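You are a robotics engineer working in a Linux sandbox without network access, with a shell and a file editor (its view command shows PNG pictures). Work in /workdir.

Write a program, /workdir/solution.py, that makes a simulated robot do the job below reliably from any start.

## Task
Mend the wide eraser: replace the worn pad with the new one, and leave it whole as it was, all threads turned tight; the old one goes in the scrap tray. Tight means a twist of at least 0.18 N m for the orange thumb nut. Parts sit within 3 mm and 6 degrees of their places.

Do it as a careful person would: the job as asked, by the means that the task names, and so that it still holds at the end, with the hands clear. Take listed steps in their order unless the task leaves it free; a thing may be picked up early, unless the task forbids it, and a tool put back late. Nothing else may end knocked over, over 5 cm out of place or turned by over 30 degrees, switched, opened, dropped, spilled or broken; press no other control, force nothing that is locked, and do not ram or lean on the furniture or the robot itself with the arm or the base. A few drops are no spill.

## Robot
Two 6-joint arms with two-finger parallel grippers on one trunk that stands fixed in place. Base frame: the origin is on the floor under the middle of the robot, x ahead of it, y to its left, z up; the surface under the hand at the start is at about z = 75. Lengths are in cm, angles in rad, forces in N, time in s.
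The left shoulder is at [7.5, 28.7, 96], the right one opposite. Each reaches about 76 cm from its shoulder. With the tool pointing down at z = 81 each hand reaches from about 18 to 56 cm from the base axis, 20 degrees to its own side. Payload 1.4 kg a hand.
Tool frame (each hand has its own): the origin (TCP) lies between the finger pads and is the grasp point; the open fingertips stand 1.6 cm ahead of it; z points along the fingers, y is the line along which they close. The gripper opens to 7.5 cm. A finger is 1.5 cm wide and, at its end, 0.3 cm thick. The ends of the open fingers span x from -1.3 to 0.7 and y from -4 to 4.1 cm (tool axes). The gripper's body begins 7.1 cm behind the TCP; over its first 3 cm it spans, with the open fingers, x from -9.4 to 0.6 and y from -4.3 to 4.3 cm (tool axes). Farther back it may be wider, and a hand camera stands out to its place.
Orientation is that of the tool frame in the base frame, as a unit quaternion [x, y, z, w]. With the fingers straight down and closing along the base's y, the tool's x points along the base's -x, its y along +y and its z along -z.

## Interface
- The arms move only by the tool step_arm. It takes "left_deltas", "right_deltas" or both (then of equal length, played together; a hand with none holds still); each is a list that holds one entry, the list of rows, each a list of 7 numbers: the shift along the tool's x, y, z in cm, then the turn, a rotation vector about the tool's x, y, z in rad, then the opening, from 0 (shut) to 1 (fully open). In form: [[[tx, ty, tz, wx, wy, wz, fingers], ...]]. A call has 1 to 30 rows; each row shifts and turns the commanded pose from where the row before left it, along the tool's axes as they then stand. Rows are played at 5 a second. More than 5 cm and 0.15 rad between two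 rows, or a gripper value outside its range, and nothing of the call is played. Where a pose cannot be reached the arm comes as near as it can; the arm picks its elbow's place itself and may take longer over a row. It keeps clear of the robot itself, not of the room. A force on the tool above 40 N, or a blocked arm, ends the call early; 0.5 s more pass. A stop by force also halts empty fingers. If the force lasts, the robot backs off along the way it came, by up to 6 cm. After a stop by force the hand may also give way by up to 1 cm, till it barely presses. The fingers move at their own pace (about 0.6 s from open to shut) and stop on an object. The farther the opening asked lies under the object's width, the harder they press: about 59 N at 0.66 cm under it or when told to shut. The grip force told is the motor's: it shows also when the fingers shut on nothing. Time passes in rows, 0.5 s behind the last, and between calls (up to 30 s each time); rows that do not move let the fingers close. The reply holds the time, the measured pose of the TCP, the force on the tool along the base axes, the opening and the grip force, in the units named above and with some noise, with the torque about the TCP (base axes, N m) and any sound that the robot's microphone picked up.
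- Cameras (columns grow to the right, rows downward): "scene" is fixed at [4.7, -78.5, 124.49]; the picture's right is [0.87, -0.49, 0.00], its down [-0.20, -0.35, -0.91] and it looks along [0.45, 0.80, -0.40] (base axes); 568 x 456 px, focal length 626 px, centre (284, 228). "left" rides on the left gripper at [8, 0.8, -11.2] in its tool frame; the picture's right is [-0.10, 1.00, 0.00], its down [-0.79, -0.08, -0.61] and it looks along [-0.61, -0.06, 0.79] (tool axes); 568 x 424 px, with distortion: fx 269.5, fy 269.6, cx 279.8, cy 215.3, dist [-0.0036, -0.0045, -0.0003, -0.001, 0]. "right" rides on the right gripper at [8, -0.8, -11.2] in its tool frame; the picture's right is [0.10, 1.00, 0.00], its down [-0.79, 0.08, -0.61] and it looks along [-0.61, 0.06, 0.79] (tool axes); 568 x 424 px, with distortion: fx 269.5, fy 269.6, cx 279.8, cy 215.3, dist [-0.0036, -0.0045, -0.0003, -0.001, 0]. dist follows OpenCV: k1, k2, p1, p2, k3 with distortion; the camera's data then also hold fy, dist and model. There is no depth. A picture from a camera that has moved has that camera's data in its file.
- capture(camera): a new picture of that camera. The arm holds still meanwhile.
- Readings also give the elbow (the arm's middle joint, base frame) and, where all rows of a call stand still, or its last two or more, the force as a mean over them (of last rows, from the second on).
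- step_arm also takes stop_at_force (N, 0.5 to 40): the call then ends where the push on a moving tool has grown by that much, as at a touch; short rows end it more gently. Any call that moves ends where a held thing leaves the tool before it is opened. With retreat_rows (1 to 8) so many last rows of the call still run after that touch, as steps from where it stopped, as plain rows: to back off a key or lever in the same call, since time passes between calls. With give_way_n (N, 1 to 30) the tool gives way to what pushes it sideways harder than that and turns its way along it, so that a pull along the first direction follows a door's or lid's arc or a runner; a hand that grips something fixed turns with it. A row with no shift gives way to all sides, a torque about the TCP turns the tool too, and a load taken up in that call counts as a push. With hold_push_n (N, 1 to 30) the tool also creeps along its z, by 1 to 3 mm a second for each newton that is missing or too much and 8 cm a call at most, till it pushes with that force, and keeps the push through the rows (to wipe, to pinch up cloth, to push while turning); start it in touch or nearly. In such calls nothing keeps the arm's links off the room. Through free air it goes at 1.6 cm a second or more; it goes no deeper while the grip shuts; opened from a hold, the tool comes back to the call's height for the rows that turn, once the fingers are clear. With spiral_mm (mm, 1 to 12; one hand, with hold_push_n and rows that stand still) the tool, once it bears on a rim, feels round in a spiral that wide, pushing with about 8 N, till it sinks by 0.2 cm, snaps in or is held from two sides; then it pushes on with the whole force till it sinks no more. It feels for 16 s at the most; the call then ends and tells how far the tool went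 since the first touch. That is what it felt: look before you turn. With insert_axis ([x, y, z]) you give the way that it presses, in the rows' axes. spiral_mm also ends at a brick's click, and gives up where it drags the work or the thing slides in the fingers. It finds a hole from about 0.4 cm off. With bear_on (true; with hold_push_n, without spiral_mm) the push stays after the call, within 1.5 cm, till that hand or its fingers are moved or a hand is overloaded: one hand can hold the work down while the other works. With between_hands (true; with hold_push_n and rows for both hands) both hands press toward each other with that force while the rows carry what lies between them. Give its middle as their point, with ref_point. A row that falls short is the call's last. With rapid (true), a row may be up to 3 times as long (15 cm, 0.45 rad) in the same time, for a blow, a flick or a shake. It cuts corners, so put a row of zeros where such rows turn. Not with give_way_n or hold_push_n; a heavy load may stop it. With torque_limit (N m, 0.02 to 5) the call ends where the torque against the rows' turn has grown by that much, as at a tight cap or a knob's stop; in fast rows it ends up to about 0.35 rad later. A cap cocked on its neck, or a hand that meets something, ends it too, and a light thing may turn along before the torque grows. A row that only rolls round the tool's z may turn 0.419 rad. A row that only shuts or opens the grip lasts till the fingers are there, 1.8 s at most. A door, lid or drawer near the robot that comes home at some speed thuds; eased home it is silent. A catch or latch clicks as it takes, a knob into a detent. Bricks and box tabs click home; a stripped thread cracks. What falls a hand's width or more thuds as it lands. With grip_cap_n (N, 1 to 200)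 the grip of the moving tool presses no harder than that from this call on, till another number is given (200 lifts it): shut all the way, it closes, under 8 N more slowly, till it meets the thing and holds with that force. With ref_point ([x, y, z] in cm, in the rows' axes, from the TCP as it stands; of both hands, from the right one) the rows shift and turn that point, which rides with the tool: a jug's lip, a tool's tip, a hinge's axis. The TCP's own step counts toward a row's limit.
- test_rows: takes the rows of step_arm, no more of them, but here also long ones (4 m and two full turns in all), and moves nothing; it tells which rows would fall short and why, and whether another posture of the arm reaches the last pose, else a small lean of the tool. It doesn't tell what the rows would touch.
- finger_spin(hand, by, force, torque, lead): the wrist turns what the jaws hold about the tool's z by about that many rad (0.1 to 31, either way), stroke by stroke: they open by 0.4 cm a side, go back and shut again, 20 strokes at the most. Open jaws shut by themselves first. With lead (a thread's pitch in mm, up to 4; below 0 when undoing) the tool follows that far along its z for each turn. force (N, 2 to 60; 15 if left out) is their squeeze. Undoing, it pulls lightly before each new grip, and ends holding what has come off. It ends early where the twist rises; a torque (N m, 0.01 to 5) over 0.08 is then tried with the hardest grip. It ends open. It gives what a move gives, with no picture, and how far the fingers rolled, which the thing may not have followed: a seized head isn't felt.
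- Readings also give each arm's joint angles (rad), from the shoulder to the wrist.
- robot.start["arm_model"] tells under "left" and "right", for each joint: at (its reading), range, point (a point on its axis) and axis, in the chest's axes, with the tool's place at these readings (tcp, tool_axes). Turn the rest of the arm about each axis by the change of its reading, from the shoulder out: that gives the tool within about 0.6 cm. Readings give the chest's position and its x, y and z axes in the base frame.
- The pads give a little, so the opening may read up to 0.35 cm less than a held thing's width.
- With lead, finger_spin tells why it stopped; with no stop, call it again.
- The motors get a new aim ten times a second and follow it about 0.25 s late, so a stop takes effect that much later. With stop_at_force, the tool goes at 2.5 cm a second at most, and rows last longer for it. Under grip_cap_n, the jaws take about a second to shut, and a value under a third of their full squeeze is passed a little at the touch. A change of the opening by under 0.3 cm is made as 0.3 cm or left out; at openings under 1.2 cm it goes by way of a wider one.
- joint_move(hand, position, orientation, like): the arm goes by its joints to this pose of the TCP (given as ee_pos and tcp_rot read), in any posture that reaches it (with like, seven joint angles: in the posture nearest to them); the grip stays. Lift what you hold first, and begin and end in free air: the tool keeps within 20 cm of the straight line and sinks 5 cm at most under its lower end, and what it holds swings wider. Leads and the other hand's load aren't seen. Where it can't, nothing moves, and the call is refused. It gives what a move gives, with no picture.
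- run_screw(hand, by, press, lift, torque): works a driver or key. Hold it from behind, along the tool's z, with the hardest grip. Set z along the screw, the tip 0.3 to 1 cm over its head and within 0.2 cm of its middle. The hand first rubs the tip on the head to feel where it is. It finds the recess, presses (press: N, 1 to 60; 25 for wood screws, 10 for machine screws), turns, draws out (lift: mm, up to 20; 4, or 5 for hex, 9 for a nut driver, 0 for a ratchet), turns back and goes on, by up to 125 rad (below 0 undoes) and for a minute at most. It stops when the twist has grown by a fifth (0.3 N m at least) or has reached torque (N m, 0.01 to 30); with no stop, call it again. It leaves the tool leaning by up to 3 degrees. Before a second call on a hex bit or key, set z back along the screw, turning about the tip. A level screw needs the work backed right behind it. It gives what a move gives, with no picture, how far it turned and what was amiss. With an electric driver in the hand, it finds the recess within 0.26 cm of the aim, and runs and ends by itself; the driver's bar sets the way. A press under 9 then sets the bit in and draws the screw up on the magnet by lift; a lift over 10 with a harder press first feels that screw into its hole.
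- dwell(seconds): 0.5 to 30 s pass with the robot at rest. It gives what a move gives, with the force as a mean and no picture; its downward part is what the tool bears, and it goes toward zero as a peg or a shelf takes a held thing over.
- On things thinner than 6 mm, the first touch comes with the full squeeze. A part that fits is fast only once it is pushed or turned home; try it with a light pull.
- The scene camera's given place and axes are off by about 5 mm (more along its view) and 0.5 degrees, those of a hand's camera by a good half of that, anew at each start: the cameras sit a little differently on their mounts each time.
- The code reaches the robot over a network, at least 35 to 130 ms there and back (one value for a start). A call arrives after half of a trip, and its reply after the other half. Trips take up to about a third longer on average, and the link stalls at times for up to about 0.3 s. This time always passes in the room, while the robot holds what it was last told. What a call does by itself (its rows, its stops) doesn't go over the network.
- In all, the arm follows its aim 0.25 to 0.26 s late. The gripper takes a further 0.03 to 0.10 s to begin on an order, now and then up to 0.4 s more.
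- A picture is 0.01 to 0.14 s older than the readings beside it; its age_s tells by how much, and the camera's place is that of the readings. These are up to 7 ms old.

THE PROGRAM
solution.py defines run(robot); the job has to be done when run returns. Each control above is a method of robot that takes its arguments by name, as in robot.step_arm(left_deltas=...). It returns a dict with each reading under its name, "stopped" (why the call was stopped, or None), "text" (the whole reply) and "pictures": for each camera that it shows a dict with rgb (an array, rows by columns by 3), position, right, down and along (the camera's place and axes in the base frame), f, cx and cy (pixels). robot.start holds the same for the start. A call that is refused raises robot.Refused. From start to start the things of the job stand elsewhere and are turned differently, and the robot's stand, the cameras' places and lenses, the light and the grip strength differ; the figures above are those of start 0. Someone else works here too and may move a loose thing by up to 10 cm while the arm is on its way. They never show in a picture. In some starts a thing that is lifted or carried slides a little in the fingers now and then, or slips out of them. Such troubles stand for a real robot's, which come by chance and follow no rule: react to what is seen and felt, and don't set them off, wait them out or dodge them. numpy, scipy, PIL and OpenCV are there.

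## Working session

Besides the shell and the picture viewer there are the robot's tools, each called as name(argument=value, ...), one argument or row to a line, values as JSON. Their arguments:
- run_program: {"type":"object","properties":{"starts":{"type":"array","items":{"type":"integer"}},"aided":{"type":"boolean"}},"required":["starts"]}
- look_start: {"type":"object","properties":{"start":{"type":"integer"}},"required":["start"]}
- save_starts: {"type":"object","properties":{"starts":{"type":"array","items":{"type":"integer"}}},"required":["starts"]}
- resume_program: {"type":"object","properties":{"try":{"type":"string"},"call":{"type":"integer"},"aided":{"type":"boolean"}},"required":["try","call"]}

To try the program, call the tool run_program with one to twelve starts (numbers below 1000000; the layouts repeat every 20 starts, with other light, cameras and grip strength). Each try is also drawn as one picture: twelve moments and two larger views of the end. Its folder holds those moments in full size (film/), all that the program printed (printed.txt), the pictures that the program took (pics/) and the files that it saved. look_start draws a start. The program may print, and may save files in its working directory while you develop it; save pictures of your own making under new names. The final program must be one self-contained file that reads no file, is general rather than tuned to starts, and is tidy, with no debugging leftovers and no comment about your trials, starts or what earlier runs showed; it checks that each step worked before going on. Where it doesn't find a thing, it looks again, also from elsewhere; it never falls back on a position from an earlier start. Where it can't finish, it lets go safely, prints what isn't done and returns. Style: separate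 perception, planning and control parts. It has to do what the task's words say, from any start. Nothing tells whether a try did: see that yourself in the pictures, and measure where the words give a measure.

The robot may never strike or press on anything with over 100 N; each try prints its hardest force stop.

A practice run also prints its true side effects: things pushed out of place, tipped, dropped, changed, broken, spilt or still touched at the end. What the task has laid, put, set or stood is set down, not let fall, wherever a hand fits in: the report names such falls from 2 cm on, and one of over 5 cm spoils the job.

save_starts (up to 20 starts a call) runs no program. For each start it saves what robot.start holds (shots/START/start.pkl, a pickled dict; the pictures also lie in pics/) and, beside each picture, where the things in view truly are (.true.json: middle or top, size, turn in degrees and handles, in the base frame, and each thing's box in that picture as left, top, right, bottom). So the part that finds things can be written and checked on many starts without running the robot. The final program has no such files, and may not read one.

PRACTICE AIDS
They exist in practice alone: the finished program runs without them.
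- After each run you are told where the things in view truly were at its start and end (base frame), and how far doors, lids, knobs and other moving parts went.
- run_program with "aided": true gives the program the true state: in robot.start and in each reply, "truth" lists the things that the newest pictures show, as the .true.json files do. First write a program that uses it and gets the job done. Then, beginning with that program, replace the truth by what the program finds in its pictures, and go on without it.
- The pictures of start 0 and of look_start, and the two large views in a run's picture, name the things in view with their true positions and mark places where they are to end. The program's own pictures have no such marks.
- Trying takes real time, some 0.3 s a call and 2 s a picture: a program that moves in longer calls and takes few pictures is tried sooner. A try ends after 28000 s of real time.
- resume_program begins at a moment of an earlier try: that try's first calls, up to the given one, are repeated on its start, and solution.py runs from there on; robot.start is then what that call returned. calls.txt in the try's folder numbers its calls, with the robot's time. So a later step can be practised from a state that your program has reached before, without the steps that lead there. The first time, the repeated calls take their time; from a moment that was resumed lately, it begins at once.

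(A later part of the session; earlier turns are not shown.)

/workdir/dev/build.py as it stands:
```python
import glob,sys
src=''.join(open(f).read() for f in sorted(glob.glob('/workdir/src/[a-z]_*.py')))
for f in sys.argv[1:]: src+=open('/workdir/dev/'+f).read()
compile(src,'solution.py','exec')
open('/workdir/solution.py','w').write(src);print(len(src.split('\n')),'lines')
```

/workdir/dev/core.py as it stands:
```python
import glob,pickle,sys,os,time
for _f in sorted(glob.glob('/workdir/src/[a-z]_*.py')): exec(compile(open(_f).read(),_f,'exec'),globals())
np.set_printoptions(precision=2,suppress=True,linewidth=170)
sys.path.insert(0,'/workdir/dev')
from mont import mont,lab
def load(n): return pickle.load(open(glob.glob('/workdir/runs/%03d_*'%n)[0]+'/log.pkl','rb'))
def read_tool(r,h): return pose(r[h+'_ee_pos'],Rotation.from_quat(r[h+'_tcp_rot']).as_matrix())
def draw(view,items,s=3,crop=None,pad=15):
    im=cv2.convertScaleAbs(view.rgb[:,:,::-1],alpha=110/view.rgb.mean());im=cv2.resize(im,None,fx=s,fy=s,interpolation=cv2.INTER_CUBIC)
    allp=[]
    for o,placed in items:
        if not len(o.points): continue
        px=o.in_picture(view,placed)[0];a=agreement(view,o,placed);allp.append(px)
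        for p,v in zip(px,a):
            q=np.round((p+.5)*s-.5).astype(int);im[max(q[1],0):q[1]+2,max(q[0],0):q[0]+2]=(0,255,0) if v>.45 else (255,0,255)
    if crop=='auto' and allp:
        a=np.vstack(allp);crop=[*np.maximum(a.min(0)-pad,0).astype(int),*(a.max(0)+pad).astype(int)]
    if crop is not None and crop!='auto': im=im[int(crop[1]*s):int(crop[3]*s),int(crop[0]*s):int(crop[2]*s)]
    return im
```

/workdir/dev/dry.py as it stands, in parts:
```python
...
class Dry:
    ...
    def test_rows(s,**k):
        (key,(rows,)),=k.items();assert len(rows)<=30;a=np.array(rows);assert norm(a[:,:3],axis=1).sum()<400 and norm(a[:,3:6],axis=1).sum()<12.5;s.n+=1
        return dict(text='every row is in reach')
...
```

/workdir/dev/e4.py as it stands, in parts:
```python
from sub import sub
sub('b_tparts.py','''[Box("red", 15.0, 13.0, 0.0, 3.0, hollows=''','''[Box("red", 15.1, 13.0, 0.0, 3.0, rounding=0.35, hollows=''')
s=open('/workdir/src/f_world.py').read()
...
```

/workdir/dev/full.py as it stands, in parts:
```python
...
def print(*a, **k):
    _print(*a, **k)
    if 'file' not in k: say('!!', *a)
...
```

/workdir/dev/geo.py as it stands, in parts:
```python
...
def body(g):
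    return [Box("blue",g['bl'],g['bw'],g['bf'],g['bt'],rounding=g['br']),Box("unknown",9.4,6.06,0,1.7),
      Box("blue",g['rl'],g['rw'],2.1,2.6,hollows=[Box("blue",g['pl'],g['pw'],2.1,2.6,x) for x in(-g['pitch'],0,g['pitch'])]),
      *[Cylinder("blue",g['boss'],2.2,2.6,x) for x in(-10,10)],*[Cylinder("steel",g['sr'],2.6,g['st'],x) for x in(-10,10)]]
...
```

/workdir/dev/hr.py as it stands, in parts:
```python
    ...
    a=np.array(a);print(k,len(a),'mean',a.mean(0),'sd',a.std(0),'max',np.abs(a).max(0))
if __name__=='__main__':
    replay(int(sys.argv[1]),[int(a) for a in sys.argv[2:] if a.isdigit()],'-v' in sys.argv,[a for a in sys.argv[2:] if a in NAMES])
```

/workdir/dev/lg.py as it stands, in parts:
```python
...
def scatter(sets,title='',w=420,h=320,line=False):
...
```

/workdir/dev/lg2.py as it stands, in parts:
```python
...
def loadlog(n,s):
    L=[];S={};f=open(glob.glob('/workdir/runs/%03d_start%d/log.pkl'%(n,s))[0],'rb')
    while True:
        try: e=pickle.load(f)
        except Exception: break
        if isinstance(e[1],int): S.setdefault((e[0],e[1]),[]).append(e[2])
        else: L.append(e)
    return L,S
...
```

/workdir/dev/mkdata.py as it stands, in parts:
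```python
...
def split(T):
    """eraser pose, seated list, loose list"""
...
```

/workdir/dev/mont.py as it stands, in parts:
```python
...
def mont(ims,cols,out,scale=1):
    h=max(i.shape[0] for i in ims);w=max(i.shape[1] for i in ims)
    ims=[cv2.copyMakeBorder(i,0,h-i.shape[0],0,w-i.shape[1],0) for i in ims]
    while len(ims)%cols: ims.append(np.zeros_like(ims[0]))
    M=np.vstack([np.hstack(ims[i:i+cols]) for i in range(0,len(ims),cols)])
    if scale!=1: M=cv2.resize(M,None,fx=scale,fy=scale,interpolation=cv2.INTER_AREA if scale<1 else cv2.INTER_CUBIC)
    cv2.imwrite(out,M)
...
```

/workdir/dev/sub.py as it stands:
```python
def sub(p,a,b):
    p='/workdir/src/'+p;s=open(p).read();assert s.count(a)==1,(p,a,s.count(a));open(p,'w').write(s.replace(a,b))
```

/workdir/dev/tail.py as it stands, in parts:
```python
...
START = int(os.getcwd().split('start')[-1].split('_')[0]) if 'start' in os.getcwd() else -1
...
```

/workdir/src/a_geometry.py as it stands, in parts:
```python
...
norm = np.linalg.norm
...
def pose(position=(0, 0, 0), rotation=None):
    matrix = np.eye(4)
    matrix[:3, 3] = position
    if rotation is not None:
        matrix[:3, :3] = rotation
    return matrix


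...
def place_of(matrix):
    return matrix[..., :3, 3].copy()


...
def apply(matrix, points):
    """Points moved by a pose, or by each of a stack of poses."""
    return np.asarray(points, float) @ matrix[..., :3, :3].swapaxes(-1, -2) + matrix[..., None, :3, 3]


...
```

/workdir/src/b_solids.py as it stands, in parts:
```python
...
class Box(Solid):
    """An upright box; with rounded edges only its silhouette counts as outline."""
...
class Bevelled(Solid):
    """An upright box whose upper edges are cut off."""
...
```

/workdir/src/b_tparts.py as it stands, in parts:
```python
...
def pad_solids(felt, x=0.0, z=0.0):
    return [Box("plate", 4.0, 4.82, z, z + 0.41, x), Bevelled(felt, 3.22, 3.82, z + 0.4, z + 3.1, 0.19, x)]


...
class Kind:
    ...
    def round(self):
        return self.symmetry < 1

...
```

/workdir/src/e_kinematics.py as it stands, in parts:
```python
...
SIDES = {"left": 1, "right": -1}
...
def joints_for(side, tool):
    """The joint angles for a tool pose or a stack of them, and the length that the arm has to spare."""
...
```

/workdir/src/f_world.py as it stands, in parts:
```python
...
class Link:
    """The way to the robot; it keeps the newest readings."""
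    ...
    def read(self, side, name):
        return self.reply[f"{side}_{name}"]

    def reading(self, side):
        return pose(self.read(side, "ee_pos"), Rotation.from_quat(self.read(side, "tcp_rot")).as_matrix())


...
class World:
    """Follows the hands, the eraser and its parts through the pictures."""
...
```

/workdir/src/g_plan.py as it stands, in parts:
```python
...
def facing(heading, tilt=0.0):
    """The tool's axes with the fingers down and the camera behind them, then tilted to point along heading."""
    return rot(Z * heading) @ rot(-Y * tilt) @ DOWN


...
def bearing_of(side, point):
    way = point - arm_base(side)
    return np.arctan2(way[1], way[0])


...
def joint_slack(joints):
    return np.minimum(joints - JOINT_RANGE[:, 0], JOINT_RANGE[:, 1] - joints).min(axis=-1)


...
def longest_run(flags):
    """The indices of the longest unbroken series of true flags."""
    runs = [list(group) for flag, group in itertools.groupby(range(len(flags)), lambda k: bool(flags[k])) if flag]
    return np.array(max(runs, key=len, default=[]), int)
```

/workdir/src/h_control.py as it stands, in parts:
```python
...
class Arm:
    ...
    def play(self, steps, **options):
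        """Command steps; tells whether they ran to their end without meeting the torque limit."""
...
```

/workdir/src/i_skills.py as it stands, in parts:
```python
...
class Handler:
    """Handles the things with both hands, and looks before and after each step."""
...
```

```bash
cd /workdir/dev; python3 - <<'E'
from sub import sub
sub('b_tparts.py','''[Box("plate", 4.0, 4.82, z, z + 0.41, x), Bevelled(felt, 3.22, 3.82, z + 0.4, z + 3.1, 0.19, x)]''','''[Box("plate", 4.0, 4.8, z, z + 0.41, x), Bevelled(felt, 3.2, 3.79, z + 0.4, z + 3.07, 0.19, x)]''')
E
cat exp15.py | tail -60; cat > q.py <<'E'
from lg2 import *
for d in sorted(glob.glob('/workdir/runs/01[0-5]_*')):
    n,s=int(d.split('/')[-1][:3]),int(d.split('start')[1])
    try: L,S=loadlog(n,s)
    except Exception as e: continue
    for i,e in enumerate(L):
        if isinstance(e,tuple) and len(e)==3 and isinstance(e[1],dict) and ('torque_limit' in e[1] or e[0]=='finger_spin'):
            k={a:b for a,b in e[1].items() if 'deltas' not in a};print(n,s,i,e[0],k,e[2]['stopped'],[e[2][h+'_torque'][2] for h in SIDES])
E
./py q.py | cut -c1-220 | head -50
```

```text
def run(robot):
    robot = Proxy(robot)
    try: job(robot)
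    except Exception: say(traceback.format_exc()); print(traceback.format_exc()[-400:])
def job(robot):
    w = World(Link(robot)); H = Handler(w); pl = H.planner
    for cam in ('left', 'right', 'scene'):
        w.study(cam, robot.start['pictures'][cam]); w.map_board()
    nut = w.nuts[START % 2]
    sw = pl.sweeps(nut)[0]; arm = H.use(sw.side); h = sw.side; say(sw)
    on = lambda hd, z=0: raised(pose(place_of(w.pose_of(nut))) @ grip_on(NUT, hd, sw.tilt), z)
    for hd in (sw.low + .3, (sw.low + sw.high) / 2, sw.high - .3):
        arm.travel(on(hd, HOVER + 1), 4.4); H.sight(arm, nut)
    sw = next(s for s in pl.sweeps(nut) if s.side == h); say(sw)
    # test_rows
    for pts in ([on(x) for x in np.linspace(sw.high + .5, sw.low - .5, 20)], [pose((x, y * SIDES[h], 78), facing(0)) for x, y in ((35, 10), (28, 0), (22, 0), (18, 0), (15, 0), (22, -10), (25, -25), (25, -35), (60, 0), (70, 0))], [on(sw.high - .3, 3)]):
        rows, _ = arm.rows([(w.estimate.true_joints(h, T)[0], 4.4) for T in pts], 20)
        r = robot.test_rows(**{h + '_deltas': [rows]}); say('TEST', {k: v for k, v in r.items()})
    def show(tag):
        r = w.link.reply; qa = joints_for(h, arm.aim)[0]; q = joints_for(h, w.link.reading(h))[0]
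        say('#%d %s hd %.3f lag6 %.3f' % (robot.n, tag, heading_of(arm.tool), -SIDES[h] * (qa[5] - q[5])), 'T', r[h + '_torque'], 'F', r.get(h + '_mean force', r[h + '_wrist_force']), 'o', arm.opening, 'z %.2f' % arm.tool[2, 3])
    F = {1: 15, 14: 20, 3: 12, 13: 20, 4: 15}[START]
    pj = lambda hd, f=F: pressing(h, arm.joints(on(hd)), f)
    def station(hd):
        arm.travel(on(hd, 2.5), 4.4); H.sight(arm, nut); H.align(arm, nut, lambda: on(hd), .1, 4); arm.set_jaws(0); show('grip')
        arm.play([(pj(hd, F * k / 3), 0) for k in (1, 2, 3, 3, 3)]); show('pressed')
    def free():
        hd = heading_of(arm.tool); arm.play([(pj(hd, F * k / 2), 0) for k in (2, 1, 0, 0)]); show('eased'); arm.set_jaws(4.4); w.estimate.loosen_eraser(.3, .03); H.sight(arm, nut); arm.rise(2.5)
    mid = (sw.low + sw.high) / 2; hd = mid - .3
    station(hd)
    for k in range(24):
        hd += .02 if k < 10 else .1; arm.play([(pj(hd), 0)]); show('undo')
    w.estimate.loosen_eraser(.3, .03); w.look(h)
    for k in range(60):
        hd -= .1 if k < 6 else .04; arm.play([(pj(hd), 0)]); show('do')
        if k % 5 == 4: w.estimate.loosen_eraser(.3, .03); w.look(h)
        if 'crack' in w.link.reply['text'] or hd < sw.low: break
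        if START in (1, 3) and abs(w.link.read(h, 'torque')[2]) > .36: break
    free()
```

```bash
cd /workdir/runs/016_start16; grep -n "test_rows" log.txt | head -12 | cut -c1-520; grep -n "==\|!!" log.txt | head -12; cat ../016_start*/log.txt | grep -o "(row [0-9]*: [^)]*)" | sed 's/row [0-9]*: //; s/[0-9.]\+/N/g' | sort | uniq -c
```

```text
14:  #13 test_rows: left hand would fall short: row 4, 5, 6, 7, 8, 9, 10, 11, 12, 13, 14, 15, 16, 17, 18, 19, 20, 21, 22, 23, 24, 25, 26, 27 (row 4: the arm would meet the robot's body; short by 3.9 cm and 0.576 rad; no clear posture reaches the last pose from here)
15:  #14 test_rows: left hand would fall short: row 3, 4, 5, 6, 7, 8, 9, 10, 11, 23, 24, 25, 26, 27 (row 3: the arm would meet the robot's body; short by 2.8 cm and 0.314 rad; no clear posture reaches the last pose from here)
16:  #15 test_rows: left hand would fall short: row 4, 5, 6, 7, 8, 9, 10, 11, 12, 13, 14, 15, 16, 17, 18, 19, 20, 21, 22, 23, 24, 25, 26, 27 (row 4: the arm would meet the robot's body; short by 3.7 cm and 0.489 rad; no clear posture reaches the last pose from here)
17:  #16 test_rows: left hand would fall short: row 3, 4, 5, 6, 7, 8, 9, 10, 11, 12, 22, 23, 24, 25, 26, 27 (row 3: the arm would meet the robot's body; short by 3.2 cm and 0.367 rad; no clear posture reaches the last pose from here)
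18:  #17 test_rows: left hand would fall short: row 4, 5, 6, 7, 8, 9, 10, 11, 12, 13, 14, 15, 16, 17, 18, 19, 20, 21, 22, 23, 24, 25, 26, 27 (row 4: the arm would meet the robot's body; short by 3.4 cm and 0.401 rad; no clear posture reaches the last pose from here)
19:  #18 test_rows: left hand would fall short: row 3, 4, 5, 6, 7, 8, 9, 10, 11, 12, 13, 14, 15, 16, 17, 18, 19, 20, 21, 22, 23, 24, 25, 26, 27 (row 3: the arm would meet the robot's body; short by 2.1 cm and 0.227 rad; no clear posture reaches the last pose from here)
20:  #19 test_rows: left hand would fall short: row 4, 5, 6, 7, 8, 9, 10, 11, 12, 13, 14, 15, 16, 17, 18, 19, 20, 21, 22, 23, 24, 25, 26, 27 (row 4: the arm would meet the robot's body; short by 3.1 cm and 0.332 rad; no clear posture reaches the last pose from here)
21:  #20 test_rows: left hand would fall short: row 4, 5, 6, 7, 8, 9, 10, 11, 12, 13, 14, 15, 16, 17, 18, 19, 20, 21, 22, 23, 24, 25, 26, 27 (row 4: the arm would meet the robot's body; short by 6.4 cm and 0.681 rad; no clear posture reaches the last pose from here)
22:  #21 test_rows: right hand would fall short: row 4, 5, 6, 7, 8, 9, 10, 11, 12, 13, 14, 15, 16, 17, 18, 19, 20, 21, 22, 23, 24, 25, 26, 27 (row 4: the arm would meet the robot's body; short by 2.4 cm and 0.017 rad; no clear posture reaches the last pose from here)
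23:  #22 test_rows: right hand would fall short: row 4, 5, 6, 7, 8, 9, 10, 11, 12, 13, 14, 15, 16, 17, 18, 19, 20, 21, 22, 23, 24, 25, 26, 27 (row 4: the arm would meet the robot's body; short by 14.1 cm and 0.157 rad; no clear posture reaches the last pose from here)
24:  #23 test_rows: left hand would fall short: row 4, 5, 6, 7, 8, 9, 10, 11, 12, 13, 14, 15, 16, 17, 18, 19, 20, 21, 22, 23, 24, 25, 26, 27 (row 4: the arm would meet the robot's body; short by 3.0 cm and 0.314 rad; no clear posture reaches the last pose from here)
25:  #24 test_rows: left hand would fall short: row 4, 5, 6, 7, 8, 9, 10, 11, 12, 13, 14, 15, 16, 17, 18, 19, 20, 21, 22, 23, 24, 25, 26, 27 (row 4: the arm would meet the robot's body; short by 4.9 cm and 0.471 rad; no clear posture reaches the last pose from here)
1:== #0 t0 find the eraser, the new pad and the tray
13:== #11 t18 undo the first nut
32:!! While trying to undo the first nut: no hand can turn the nut.
51:!! While trying to undo the first nut: no hand can turn the nut.
70:!! While trying to undo the first nut: no hand can turn the nut.
89:!! While trying to undo the first nut: no hand can turn the nut.
108:!! While trying to undo the first nut: no hand can turn the nut.
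127:!! While trying to undo the first nut: no hand can turn the nut.
146:!! While trying to undo the first nut: no hand can turn the nut.
147:== #138 t23 take the left hand away
148:== #138 t23 take the right hand away
149:!! Not done: undo the first nut; take off the first nut; take off the first washer; undo the second nut; take off the second nut; take off the second washer; take off the frame; put the worn pad in the scrap tray; seat the new pad; check the outer pads; put on the frame; put on the second washer; put on the second nut; tighten the second nut; put on the first washer; put on the first nut; tighten the first nut; check the mended eraser
      2 (the arm would meet the robot's body; short by N cm and N rad)
    136 (the arm would meet the robot's body; short by N cm and N rad; no clear posture reaches the last pose from here)
      1 (the arm would meet the robot's body; short by N cm and N rad; no clear posture reaches the last pose from here; it does with the tool turned by [-N, N, -N] rad about the base axes)
     47 (the arm would meet the robot's body; short by N cm and N rad; no clear posture reaches the last pose from here; it does with the tool turned by [-N, N, N] rad about the base axes)
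```

look_start(
  start=16,
)

```text
t: 0.0
left_ee_pos: [24.23, 30.86, 100.78]
left_tcp_rot: [0.005, 1.0, -0.003, -0.001]
left_wrist_force: [-0.3, 0.3, 0.4]
left_torque: [-0.03, -0.04, -0.02]
left_opening: 7.5
left_gripper_force: 0.0
left_joint angles: [-0.042, -0.168, 0.0, 1.868, 1.442, 1.564, -0.051]
left_elbow: [3.58, 29.89, 122.0]
right_ee_pos: [27.19, 3.22, 98.23]
right_tcp_rot: [-0.003, 1.0, 0.001, 0.003]
right_wrist_force: [-0.2, 0.6, 0.0]
right_torque: [-0.02, 0.0, -0.01]
right_opening: 7.5
right_gripper_force: 0.0
right_joint angles: [0.916, 0.604, 0.0, 1.026, 1.506, 1.574, 0.911]
right_elbow: [16.3, -16.5, 117.7]
chest position: [0.0, -0.01, 95.99]
chest axes: [[1.0, 0.0001, 0.0], [-0.0001, 1.0, 0.0], [0.0, 0.0, 1.0]]
pictures: runs/017_start16/pics/000_scene.png, runs/017_start16/pics/000_right.png, runs/017_start16/pics/000_left.png
```

```bash
cd /workdir/dev; cat > m.py <<'E'
from core import *
mont([cv2.resize(cv2.imread(f),None,fx=1.3,fy=1.3) for f in sys.argv[2:]],int(sys.argv[1]),'/workdir/v/a.png')
E
./py m.py 2 ../runs/017_start16/pics/000_scene.png ../runs/017_start16/pics/000_left.png ../runs/017_start16/pics/000_right.png; ls ../runs/016_start16 ../runs/016_start16/film
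```

```text
../runs/016_start16:
calls.txt
film
film.png
log.pkl
log.txt
pics
printed.txt
solution.py

../runs/016_start16/film:
00_0s.png
01_4s.png
02_4s.png
03_11s.png
04_18s.png
05_18s.png
06_24s.png
07_24s.png
08_29s.png
09_34s.png
10_34s.png
11_35s.png
```

View /workdir/v/a.png

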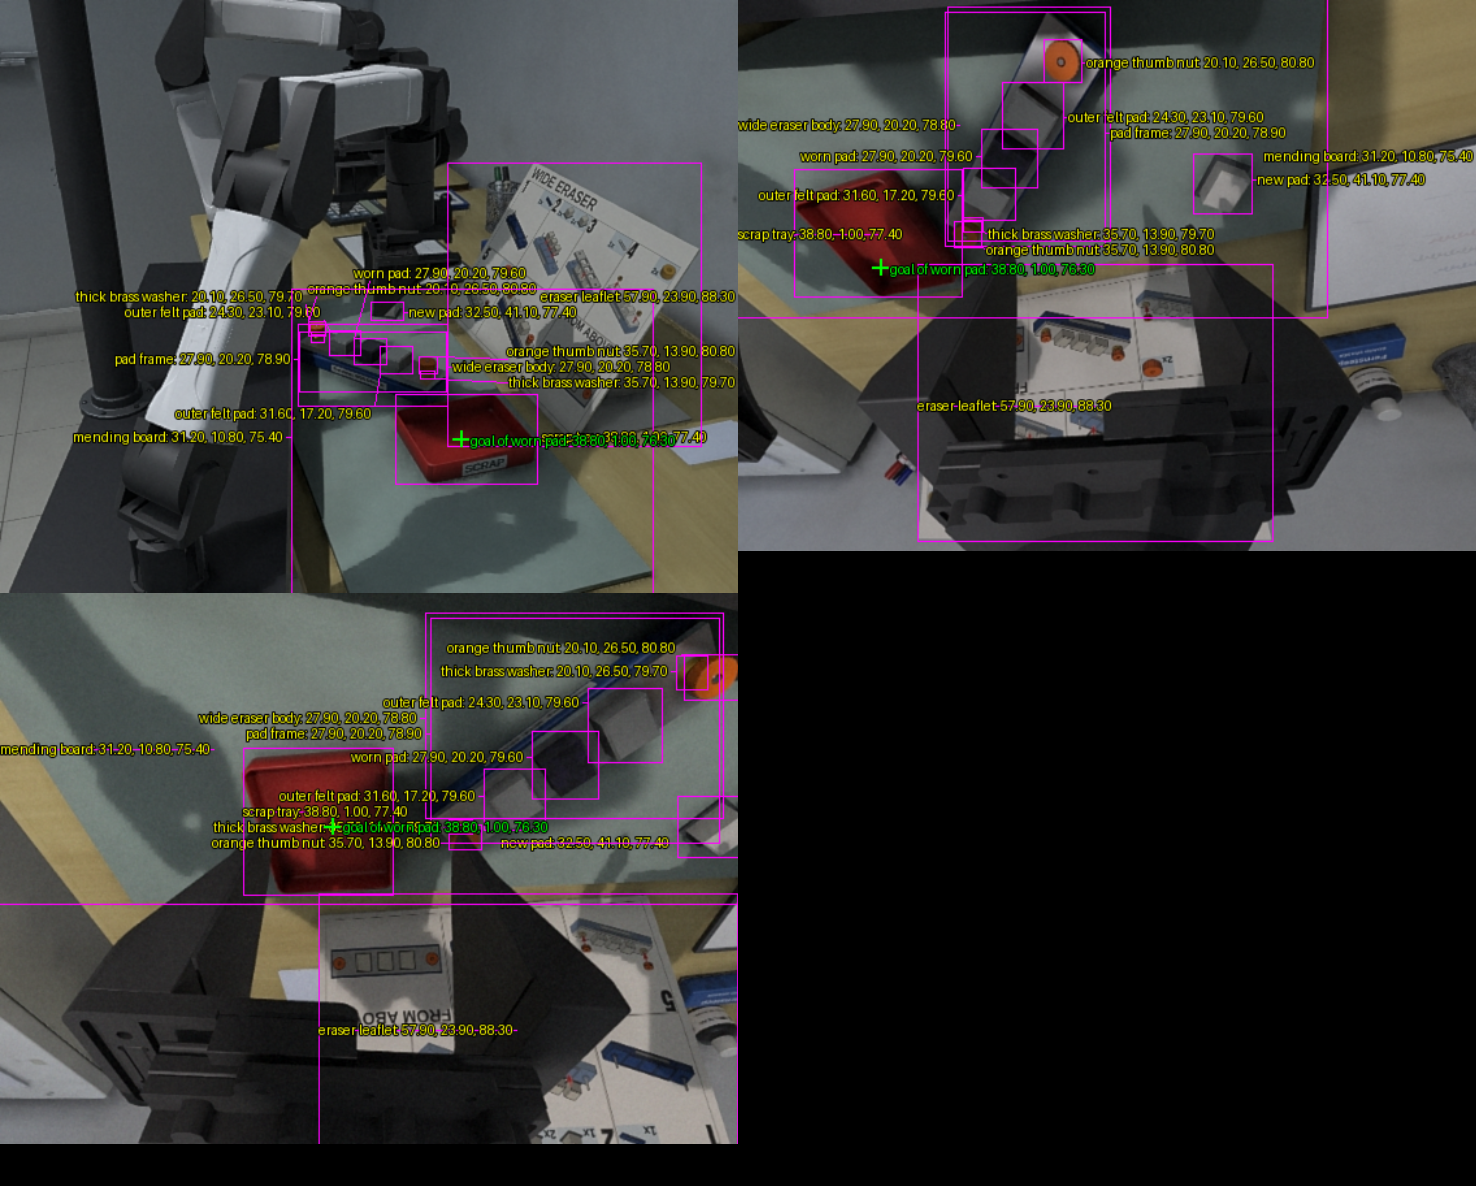

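```bash
cd /workdir/dev; cat > exp18.py <<'E'

def run(robot):
    w = World(Link(robot)); H = Handler(w); rng = np.random.default_rng(START); out = []
    w.estimate.state[:34] = 0
    for side in SIDES:
        a = H.arms[side]; q0 = joints_for(side, a.aim)[0]; q1 = joints_for(side, pose((30, 39 * SIDES[side], 102), facing(0.3 * SIDES[side])))[0]
        a.play([(q, 4.4) for q in np.linspace(q0, q1, 12)] + [(q1, 4.4)] * 3); a.aim = w.link.reading(side)
    while len(out) < 420:
        side = 'right' if START == 3 else 'left'; a = H.arms[side]; sg = SIDES[side]
        y, z, tilt = sg * rng.uniform(-28, 48), 76.8 + 17 * rng.uniform() ** 2, rng.choice([-.45, -.3, -.15, 0, 0, 0, .17, .33, .48, .62])
        hd = bearing_of(side, np.array([22, y, z])) + rng.uniform(-2.3, 2.3)
        xs = np.arange(52, 8, -.8); T = np.array([pose((x, y, z), facing(hd, tilt)) for x in xs]); q, spare = joints_for(side, T)
        run_ = longest_run((joint_slack(q) > .03) & (spare > .3))
        if len(run_) < 6: continue
        run_ = run_[-27:] if xs[run_[-1]] > 12 or y * sg > 10 else run_[np.linspace(0, len(run_) - 1, 27).round().astype(int)]
        lead = np.linspace(joints_for(side, a.aim)[0], q[run_[0]], 5)[1:-1]
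        rows, _ = a.rows([(j, 4.4) for j in [*lead, *q[run_]]], 100)
        try: text = robot.test_rows(**{side + '_deltas': [rows]})['text']
        except robot.Refused as e: text = 'refused %s' % e
        out.append((side, T[run_], hd, tilt, text))
    pickle.dump(out, open('body.pkl', 'wb'))
E
./py build.py tail.py exp18.py
```

```text
2093 lines
```

run_program(
  starts=[0,1,2,3],
  aided=true,
)

```text
start 0: the program ran to its end; ended at 55 s after 422 calls; force stops 0; side effects: none; picture: runs/018_start0/film.png
truly, at the start (base frame, cm): wide eraser body middle [48.4, -2.6, 78.8], turned -91.0 degrees; outer felt pad middle [48.5, 2.1, 79.6], turned -91.0 degrees; new pad middle [39.1, 27.4, 77.4], turned 36.0 degrees; outer felt pad middle [48.3, -7.3, 79.6], turned -91.0 degrees; pad frame middle [48.4, -2.6, 78.9], turned -91.0 degrees; thick brass washer middle [48.5, 7.4, 79.7], turned -91.0 degrees; thick brass washer middle [48.3, -12.6, 79.7], turned -91.0 degrees; orange thumb nut middle [48.5, 7.4, 80.8], turned -91.0 degrees; orange thumb nut middle [48.3, -12.6, 80.8], turned -91.0 degrees; worn pad middle [48.4, -2.6, 79.6], turned -91.0 degrees; scrap tray top [44.2, -29.8, 76.3], turned -85.0 degrees; mending board middle [39.0, -3.2, 75.4], turned -85.0 degrees; scrap tray middle [44.2, -29.8, 77.4], turned -85.0 degrees; eraser leaflet middle [66.3, 18.4, 88.3], turned -85.0 degrees
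truly, at the end (base frame, cm): wide eraser body middle [48.4, -2.6, 78.8], turned -91.0 degrees; outer felt pad middle [48.5, 2.1, 79.6], turned -91.0 degrees; new pad middle [39.1, 27.4, 77.4], turned 36.0 degrees; outer felt pad middle [48.3, -7.3, 79.6], turned -91.0 degrees; pad frame middle [48.4, -2.6, 78.9], turned -91.0 degrees; thick brass washer middle [48.5, 7.4, 79.7], turned -91.0 degrees; thick brass washer middle [48.3, -12.6, 79.7], turned -91.0 degrees; orange thumb nut middle [48.5, 7.4, 80.8], turned -91.0 degrees; orange thumb nut middle [48.3, -12.6, 80.8], turned -91.0 degrees; worn pad middle [48.4, -2.6, 79.6], turned -91.0 degrees; scrap tray top [44.2, -29.8, 76.3], turned -85.0 degrees; scrap tray middle [44.2, -29.8, 77.4], turned -85.0 degrees; small whiteboard middle [54.8, 55.7, 75.4], turned -82.0 degrees; eraser leaflet middle [66.3, 18.4, 88.3], turned -85.0 degrees

start 1: the program ran to its end; ended at 47 s after 422 calls; force stops 0; side effects: none; picture: runs/018_start1/film.png
truly, at the start (base frame, cm): wide eraser body middle [28.6, -10.1, 78.8], turned -102.0 degrees; outer felt pad middle [29.6, -5.5, 79.6], turned -102.0 degrees; new pad middle [37.0, 8.2, 77.4], turned 112.0 degrees; outer felt pad middle [27.7, -14.7, 79.6], turned -102.0 degrees; pad frame middle [28.6, -10.1, 78.9], turned -102.0 degrees; thick brass washer middle [30.7, -0.3, 79.7], turned -102.0 degrees; thick brass washer middle [26.6, -19.9, 79.7], turned -102.0 degrees; orange thumb nut middle [30.7, -0.3, 80.8], turned -102.0 degrees; orange thumb nut middle [26.6, -19.9, 80.8], turned -102.0 degrees; worn pad middle [28.6, -10.1, 79.6], turned -102.0 degrees; scrap tray top [26.5, -37.0, 76.3], turned -132.0 degrees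; scrap tray middle [26.5, -37.0, 77.4], turned -132.0 degrees; mending board middle [28.4, -17.1, 75.4], turned -125.0 degrees; eraser leaflet middle [63.8, -26.6, 88.3], turned -141.0 degrees; folded paper middle [50.0, -55.2, 75.1], its own corners [[47.0, -48.5, 75.0], [42.8, -54.3, 75.2], [52.7, -61.8, 75.2], [57.1, -55.6, 75.0]], 39% lying open
truly, at the end (base frame, cm): wide eraser body middle [28.6, -10.1, 78.8], turned -102.0 degrees; outer felt pad middle [29.6, -5.5, 79.6], turned -102.0 degrees; new pad middle [37.0, 8.2, 77.4], turned 112.0 degrees; outer felt pad middle [27.7, -14.7, 79.6], turned -102.0 degrees; pad frame middle [28.6, -10.1, 78.9], turned -102.0 degrees; thick brass washer middle [30.7, -0.3, 79.7], turned -102.0 degrees; thick brass washer middle [26.6, -19.9, 79.7], turned -102.0 degrees; orange thumb nut middle [30.7, -0.3, 80.8], turned -102.0 degrees; orange thumb nut middle [26.6, -19.9, 80.8], turned -102.0 degrees; worn pad middle [28.6, -10.1, 79.6], turned -102.0 degrees; scrap tray top [26.5, -37.0, 76.3], turned -132.0 degrees; scrap tray middle [26.5, -37.0, 77.4], turned -132.0 degrees; mending board middle [28.4, -17.1, 75.4], turned -125.0 degrees; folded paper middle [50.0, -55.2, 75.1], its own corners [[47.0, -48.5, 75.0], [42.8, -54.3, 75.2], [52.7, -61.8, 75.2], [57.1, -55.6, 75.0]], 39% lying open; eraser leaflet middle [63.8, -26.6, 88.3], turned -141.0 degrees; marker cap middle [47.6, -76.7, 86.9], turned 94.0 degrees

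start 2: the program ran to its end; ended at 60 s after 422 calls; force stops 0; side effects: none; picture: runs/018_start2/film.png
truly, at the start (base frame, cm): wide eraser body middle [51.2, 15.6, 78.8], turned -99.0 degrees; outer felt pad middle [51.9, 20.2, 79.6], turned -99.0 degrees; new pad middle [36.5, 15.2, 77.4], turned -64.0 degrees; outer felt pad middle [50.4, 10.9, 79.6], turned -99.0 degrees; pad frame middle [51.2, 15.6, 78.9], turned -99.0 degrees; thick brass washer middle [52.8, 25.4, 79.7], turned -99.0 degrees; thick brass washer middle [49.6, 5.7, 79.7], turned -99.0 degrees; orange thumb nut middle [52.8, 25.4, 80.8], turned -99.0 degrees; orange thumb nut middle [49.6, 5.7, 80.8], turned -99.0 degrees; worn pad middle [51.2, 15.6, 79.6], turned -99.0 degrees; scrap tray top [46.7, -10.7, 76.3], turned 59.0 degrees; scrap tray middle [46.7, -10.7, 77.4], turned 59.0 degrees; mending board middle [44.3, 7.1, 75.4], turned -87.0 degrees
truly, at the end (base frame, cm): wide eraser body middle [51.2, 15.6, 78.8], turned -99.0 degrees; outer felt pad middle [51.9, 20.2, 79.6], turned -99.0 degrees; new pad middle [36.5, 15.2, 77.4], turned -64.0 degrees; outer felt pad middle [50.4, 10.9, 79.6], turned -99.0 degrees; pad frame middle [51.2, 15.6, 78.9], turned -99.0 degrees; thick brass washer middle [52.8, 25.4, 79.7], turned -99.0 degrees; thick brass washer middle [49.6, 5.7, 79.7], turned -99.0 degrees; orange thumb nut middle [52.8, 25.4, 80.8], turned -99.0 degrees; orange thumb nut middle [49.6, 5.7, 80.8], turned -99.0 degrees; worn pad middle [51.2, 15.6, 79.6], turned -99.0 degrees; scrap tray top [46.7, -10.7, 76.3], turned 59.0 degrees; scrap tray middle [46.7, -10.7, 77.4], turned 59.0 degrees; mending board middle [44.3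, 7.1, 75.4], turned -87.0 degrees

start 3: the program ran to its end; ended at 48 s after 422 calls; force stops 0; side effects: none; picture: runs/018_start3/film.png
truly, at the start (base frame, cm): wide eraser body middle [40.1, 4.0, 78.8], turned -111.0 degrees; outer felt pad middle [41.7, 8.4, 79.6], turned -111.0 degrees; new pad middle [44.2, 28.7, 77.4], turned 165.0 degrees; outer felt pad middle [38.4, -0.4, 79.6], turned -111.0 degrees; pad frame middle [40.1, 4.0, 78.9], turned -111.0 degrees; thick brass washer middle [43.6, 13.3, 79.7], turned -111.0 degrees; thick brass washer middle [36.5, -5.3, 79.7], turned -111.0 degrees; orange thumb nut middle [43.6, 13.3, 80.8], turned -111.0 degrees; orange thumb nut middle [36.5, -5.3, 80.8], turned -111.0 degrees; worn pad middle [40.1, 4.0, 79.6], turned -111.0 degrees; scrap tray top [35.9, -17.6, 76.3], turned 160.0 degrees; scrap tray middle [35.9, -17.6, 77.4], turned 160.0 degrees; mending board middle [39.6, 1.1, 75.4], turned -103.0 degrees
truly, at the end (base frame, cm): wide eraser body middle [40.1, 4.0, 78.8], turned -111.0 degrees; outer felt pad middle [41.7, 8.4, 79.6], turned -111.0 degrees; new pad middle [44.2, 28.7, 77.4], turned 165.0 degrees; outer felt pad middle [38.4, -0.4, 79.6], turned -111.0 degrees; pad frame middle [40.1, 4.0, 78.9], turned -111.0 degrees; thick brass washer middle [43.6, 13.3, 79.7], turned -111.0 degrees; thick brass washer middle [36.5, -5.3, 79.7], turned -111.0 degrees; orange thumb nut middle [43.6, 13.3, 80.8], turned -111.0 degrees; orange thumb nut middle [36.5, -5.3, 80.8], turned -111.0 degrees; worn pad middle [40.1, 4.0, 79.6], turned -111.0 degrees; scrap tray top [35.9, -17.6, 76.3], turned 160.0 degrees; scrap tray middle [35.9, -17.6, 77.4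], turned 160.0 degrees
```

```bash
cd /workdir/dev; cat > body.py <<'E'
from lg import *
import re,collections
D=[];why=collections.Counter()
for s in range(4):
    for side,T,hd,tilt,text in pickle.load(open('/workdir/runs/018_start%d/body.pkl'%s,'rb')):
        m=re.search(r'fall short: row ([\d, ]+)\((row \d+: [^;)]*)',text)
        rows=[int(x)-4 for x in re.findall(r'\d+',m[1])] if m else []
        why[re.sub(r'row \d+: ','',m[2]) if m else text[:30]]+=1
        bad=np.zeros(len(T),bool);bad[[r for r in rows if r>=0]]=True
        if side=='right':
            M=np.diag([1,-1,1,1.]);T=M@T@M;hd=-hd
        D.append((T,hd,tilt,bad,min(rows,default=0)<0,side))
if __name__=='__main__':
    print(why,sum(d[4] for d in D),sum(d[3][0] for d in D))
    B=[(T[np.argmax(bad)],hd,tilt,bad) for T,hd,tilt,bad,lead,side in D if bad.any() and not bad[0]]
    print(len(B),sum(not b[3][np.argmax(b[3]):].all() for b in B))
    ims=[]
    for name,pt in (('tcp',(0,0,0)),('cam',(8,0,-11.2)),('wrist',(-4.4,0,-16.6)),('back',(-9,0,-7))):
        P=np.array([apply(b[0],pt)[0] for b in B]);back=np.array([b[0][0,0] for b in B])
        g=[back<-.7,(back>=-.7)&(back<0),(back>=0)&(back<.7),back>=.7]
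        ims+=[scatter([P[k][:,[1,0]] for k in g],name+' y,x',600,350),scatter([P[k][:,[2,0]] for k in g],name+' z,x',600,350)]
    mont(ims,2,'/workdir/v/a.png')
E
./py body.py
```

```text
Counter({"the arm would meet the robot's body": 1393, 'every row is in reach': 283, 'the arm would meet the other arm': 4}) 1 94
1303 7
```

View /workdir/v/a.png

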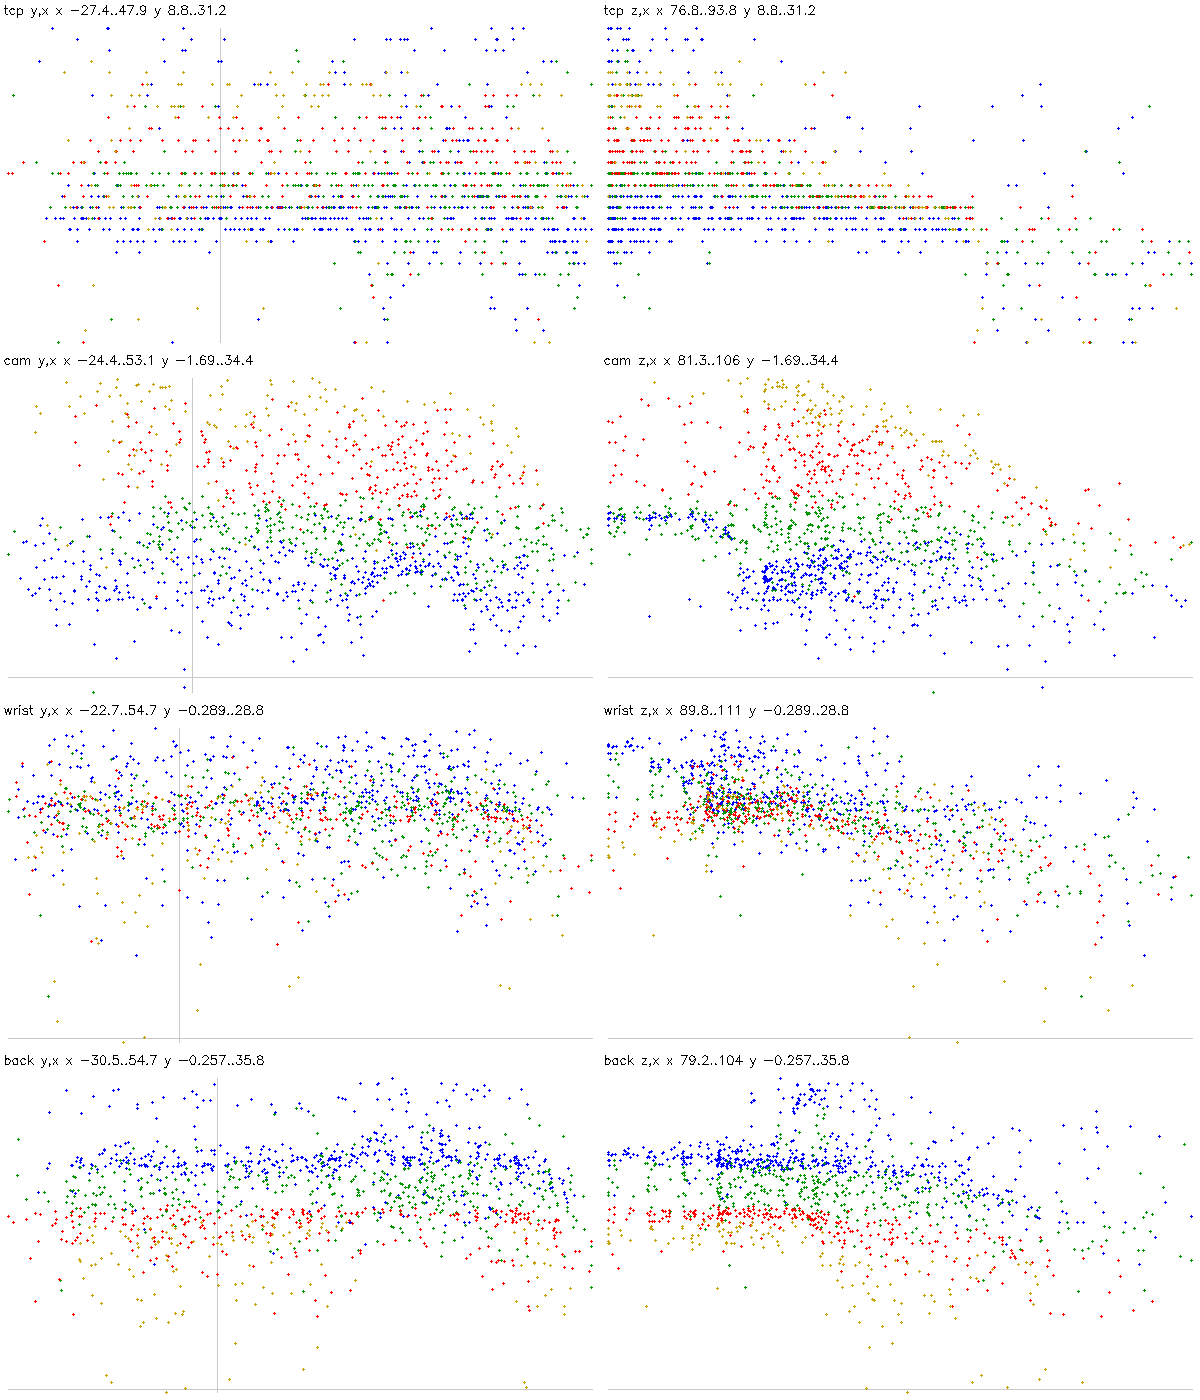

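```bash
cd /workdir/dev; cat > body2.py <<'E'
from body import *
from scipy.optimize import least_squares
Ts=[];Y_=[];info=[]
for T,hd,tilt,bad,lead,side in D:
    if lead: continue
    k=np.argmax(bad) if bad.any() else len(T)
    if k>0: Ts.append(T[k-1]);Y_.append(1);info.append(tilt)
    if k<len(T): Ts.append(T[k]);Y_.append(-1);info.append(tilt)
Ts=np.array(Ts);Y_=np.array(Y_);info=np.array(info);Q=joints_for('left',Ts)[0]
S0=np.array([(0,2.4,1,.6),(8,1.5,-11.2,2),(-8,4,-8,1.2),(0,4,-8,1.2),(-4.4,0,-16,3.5),(-3,3.5,-4,1),(-4.4,4,-10,1.5)],float)
p0=np.r_[14.,85,45,6,100,S0.ravel()]
def dist(p,T,parts=False):
    x0,z0,y0,R,z1=p[:5];S=p[5:].reshape(-1,4);S=np.vstack([S,S*[1,-1,1,1]]);c=apply(T,S[:,:3])
    def box(g): return norm(np.maximum(g,0),axis=-1)+np.minimum(g.max(-1),0)
    a=box(np.stack([c[...,0]-x0,c[...,2]-z0,np.abs(c[...,1])-y0],-1))-S[:,3]
    b=box(np.stack([np.hypot(c[...,0]-6,np.abs(c[...,1])-30)-R,c[...,2]-z1],-1))-S[:,3]
    d=np.hstack([a,b]);return d if parts else d.min(1)
def res(p): return np.r_[np.maximum(.15-Y_*dist(p,Ts),0),.03*(p-p0)]
r=least_squares(res,p0,loss='cauchy',f_scale=.4,max_nfev=80);p=r.x
print(p[:5]);print(p[5:].reshape(-1,4));d=dist(p,Ts)
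for t in (0,.3,.7,1.5): print(t,'false clear',((Y_<0)&(d>t)).sum(),'false blocked',((Y_>0)&(d<-t)).sum(),len(d))
print(np.bincount(dist(p,Ts,True).argmin(1)[(Y_<0)&(d<.5)]%7),np.bincount(dist(p,Ts,True).argmin(1)[(Y_<0)&(d<.5)]//14))
k=np.flatnonzero((Y_<0)&(d>.8))
for i in k[:45]: print(place_of(Ts[i]),'tilt',info[i],'q',Q[i],'%.1f'%d[i])
pickle.dump((p,Ts,Y_),open('/tmp/body.pkl','wb'))
E
./py body2.py
```

```text
[ 15.04  85.87  42.43   5.05 101.41]
[[ -0.5    2.24  -0.59   2.47]
 [  8.35  -0.   -12.97   2.5 ]
 [ -8.72   3.93  -6.68   2.06]
 [ -0.21   3.74  -5.84   2.38]
 [ -4.4   -0.   -16.     3.5 ]
 [ -2.54   1.51  -5.74   4.61]
 [ -6.62   3.75  -5.98   2.34]]
0 false clear 235 false blocked 243 2982
0.3 false clear 96 false blocked 91 2982
0.7 false clear 35 false blocked 34 2982
1.5 false clear 6 false blocked 4 2982
[369 178 207 378   0 141  66] [1184  155]
[13.6  33.81 90.96] tilt -0.45 q [-0.61 -0.06  2.35  1.3   1.52  0.1 ] 1.4
[12.8  19.61 92.44] tilt 0.0 q [ 1.04 -0.4   2.36  1.18  1.57 -0.14] 1.5
[22.4  25.66 81.86] tilt 0.48 q [ 0.43 -0.41  2.84  0.4   1.94  0.83] 1.1
[ 8.8  42.41 89.  ] tilt 0.0 q [-1.67 -0.5   2.56  1.08  1.57  1.15] 1.3
[11.2 45.7 78. ] tilt 0.0 q [-1.31  0.14  2.6   0.41  1.57  0.21] 0.9
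[ 10.4  -10.62  89.41] tilt -0.45 q [ 1.74  0.48  1.73  0.88  2.02 -1.72] 1.4
[ 8.8  -6.23 92.05] tilt 0.33 q [1.52 0.29 1.71 0.97 1.85 1.02] 4.4
[21.6  42.05 91.66] tilt 0.62 q [-0.49 -0.68  2.59  0.69  1.89  0.48] 1.0
[10.4  21.54 92.01] tilt 0.0 q [ 1.21 -0.53  2.45  1.22  1.57 -0.26] 1.1
[18.4  31.83 84.87] tilt -0.3 q [-0.11  0.08  2.41  0.95  1.58 -0.04] 0.9
[22.4  21.23 85.61] tilt 0.62 q [ 0.69 -0.64  2.82  0.45  1.93  0.55] 0.8
[24.   33.68 77.01] tilt 0.48 q [-0.01 -0.02  2.84  0.1   2.    1.09] 1.0
[25.6  37.04 76.92] tilt 0.33 q [-0.31  0.08  2.73  0.07  1.76  0.6 ] 1.0
[11.2   5.59 93.33] tilt -0.3 q [ 1.69  0.1   1.99  1.19  1.84 -1.07] 5.4
[14.4  30.78 93.78] tilt -0.15 q [-0.01 -0.42  2.36  1.35  1.59 -0.1 ] 1.4
[ 8.8  18.82 90.63] tilt 0.0 q [ 1.6  -0.5   2.49  1.15  1.57 -0.77] 1.2
[27.2  47.93 77.38] tilt 0.62 q [-0.64  0.16  2.75 -0.37  1.74  0.24] 1.1
[13.6  21.5  91.28] tilt -0.15 q [ 0.86 -0.26  2.36  1.19  1.57 -0.03] 1.5
[20.8  21.8  78.49] tilt 0.17 q [ 0.46 -0.04  2.73  0.3   1.65  0.51] 1.5
[10.4   4.88 90.52] tilt 0.33 q [1.44 0.03 2.07 1.18 1.87 2.02] 2.9
[18.4  28.33 82.96] tilt -0.3 q [-0.04  0.12  2.46  0.85  1.5   0.23] 0.9
[ 8.8  17.29 88.98] tilt 0.0 q [ 1.01 -0.57  2.59  1.12  1.57  1.51] 1.2
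[21.6  24.38 77.87] tilt 0.17 q [ 0.3  -0.02  2.75  0.26  1.66  0.53] 0.9
[25.6  24.06 87.99] tilt 0.48 q [ 0.36 -0.49  2.62  0.55  1.73  0.3 ] 0.9
[26.4  26.21 76.81] tilt 0.33 q [0.24 0.12 2.67 0.2  1.87 1.1 ] 1.2
[ 12.8  -16.4   92.54] tilt -0.45 q [ 1.67  0.82  1.03  1.32  2.02 -1.5 ] 2.7
[14.4  33.58 92.34] tilt -0.3 q [-0.41 -0.21  2.34  1.32  1.57  0.01] 2.5
[24.8  14.82 77.18] tilt 0.33 q [0.73 0.27 2.44 0.49 1.9  1.74] 0.9
```

```bash
cd /workdir/dev; cat > body3.py <<'E'
exec(open('body2.py').read().split('S0=')[0])
S0=np.array([(-.5,2.24,-.6,2.47),(8.35,0,-13,2.5),(-8.7,3.9,-6.7,2.06),(-.2,3.74,-5.84,2.38),(-4,2,-5.7,4.)],float)
p0=np.r_[15.,85.9,42.4,5,101.4,S0.ravel()]
exec('def dist'+open('body2.py').read().split('def dist')[1].split('print(np.bincount')[0])
print(p.round(1).tolist())
E
./py body3.py
```

```text
[ 14.89  85.77  42.41   4.91 101.42]
[[ -0.54   2.17  -0.68   2.7 ]
 [  8.38   0.   -13.     2.62]
 [ -8.11   3.32  -6.78   2.96]
 [ -0.31   3.59  -5.67   2.71]
 [ -3.34   2.33  -5.21   3.81]]
0 false clear 237 false blocked 252 2982
0.3 false clear 99 false blocked 94 2982
0.7 false clear 34 false blocked 35 2982
1.5 false clear 5 false blocked 4 2982
[14.9, 85.8, 42.4, 4.9, 101.4, -0.5, 2.2, -0.7, 2.7, 8.4, 0.0, -13.0, 2.6, -8.1, 3.3, -6.8, 3.0, -0.3, 3.6, -5.7, 2.7, -3.3, 2.3, -5.2, 3.8]
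```

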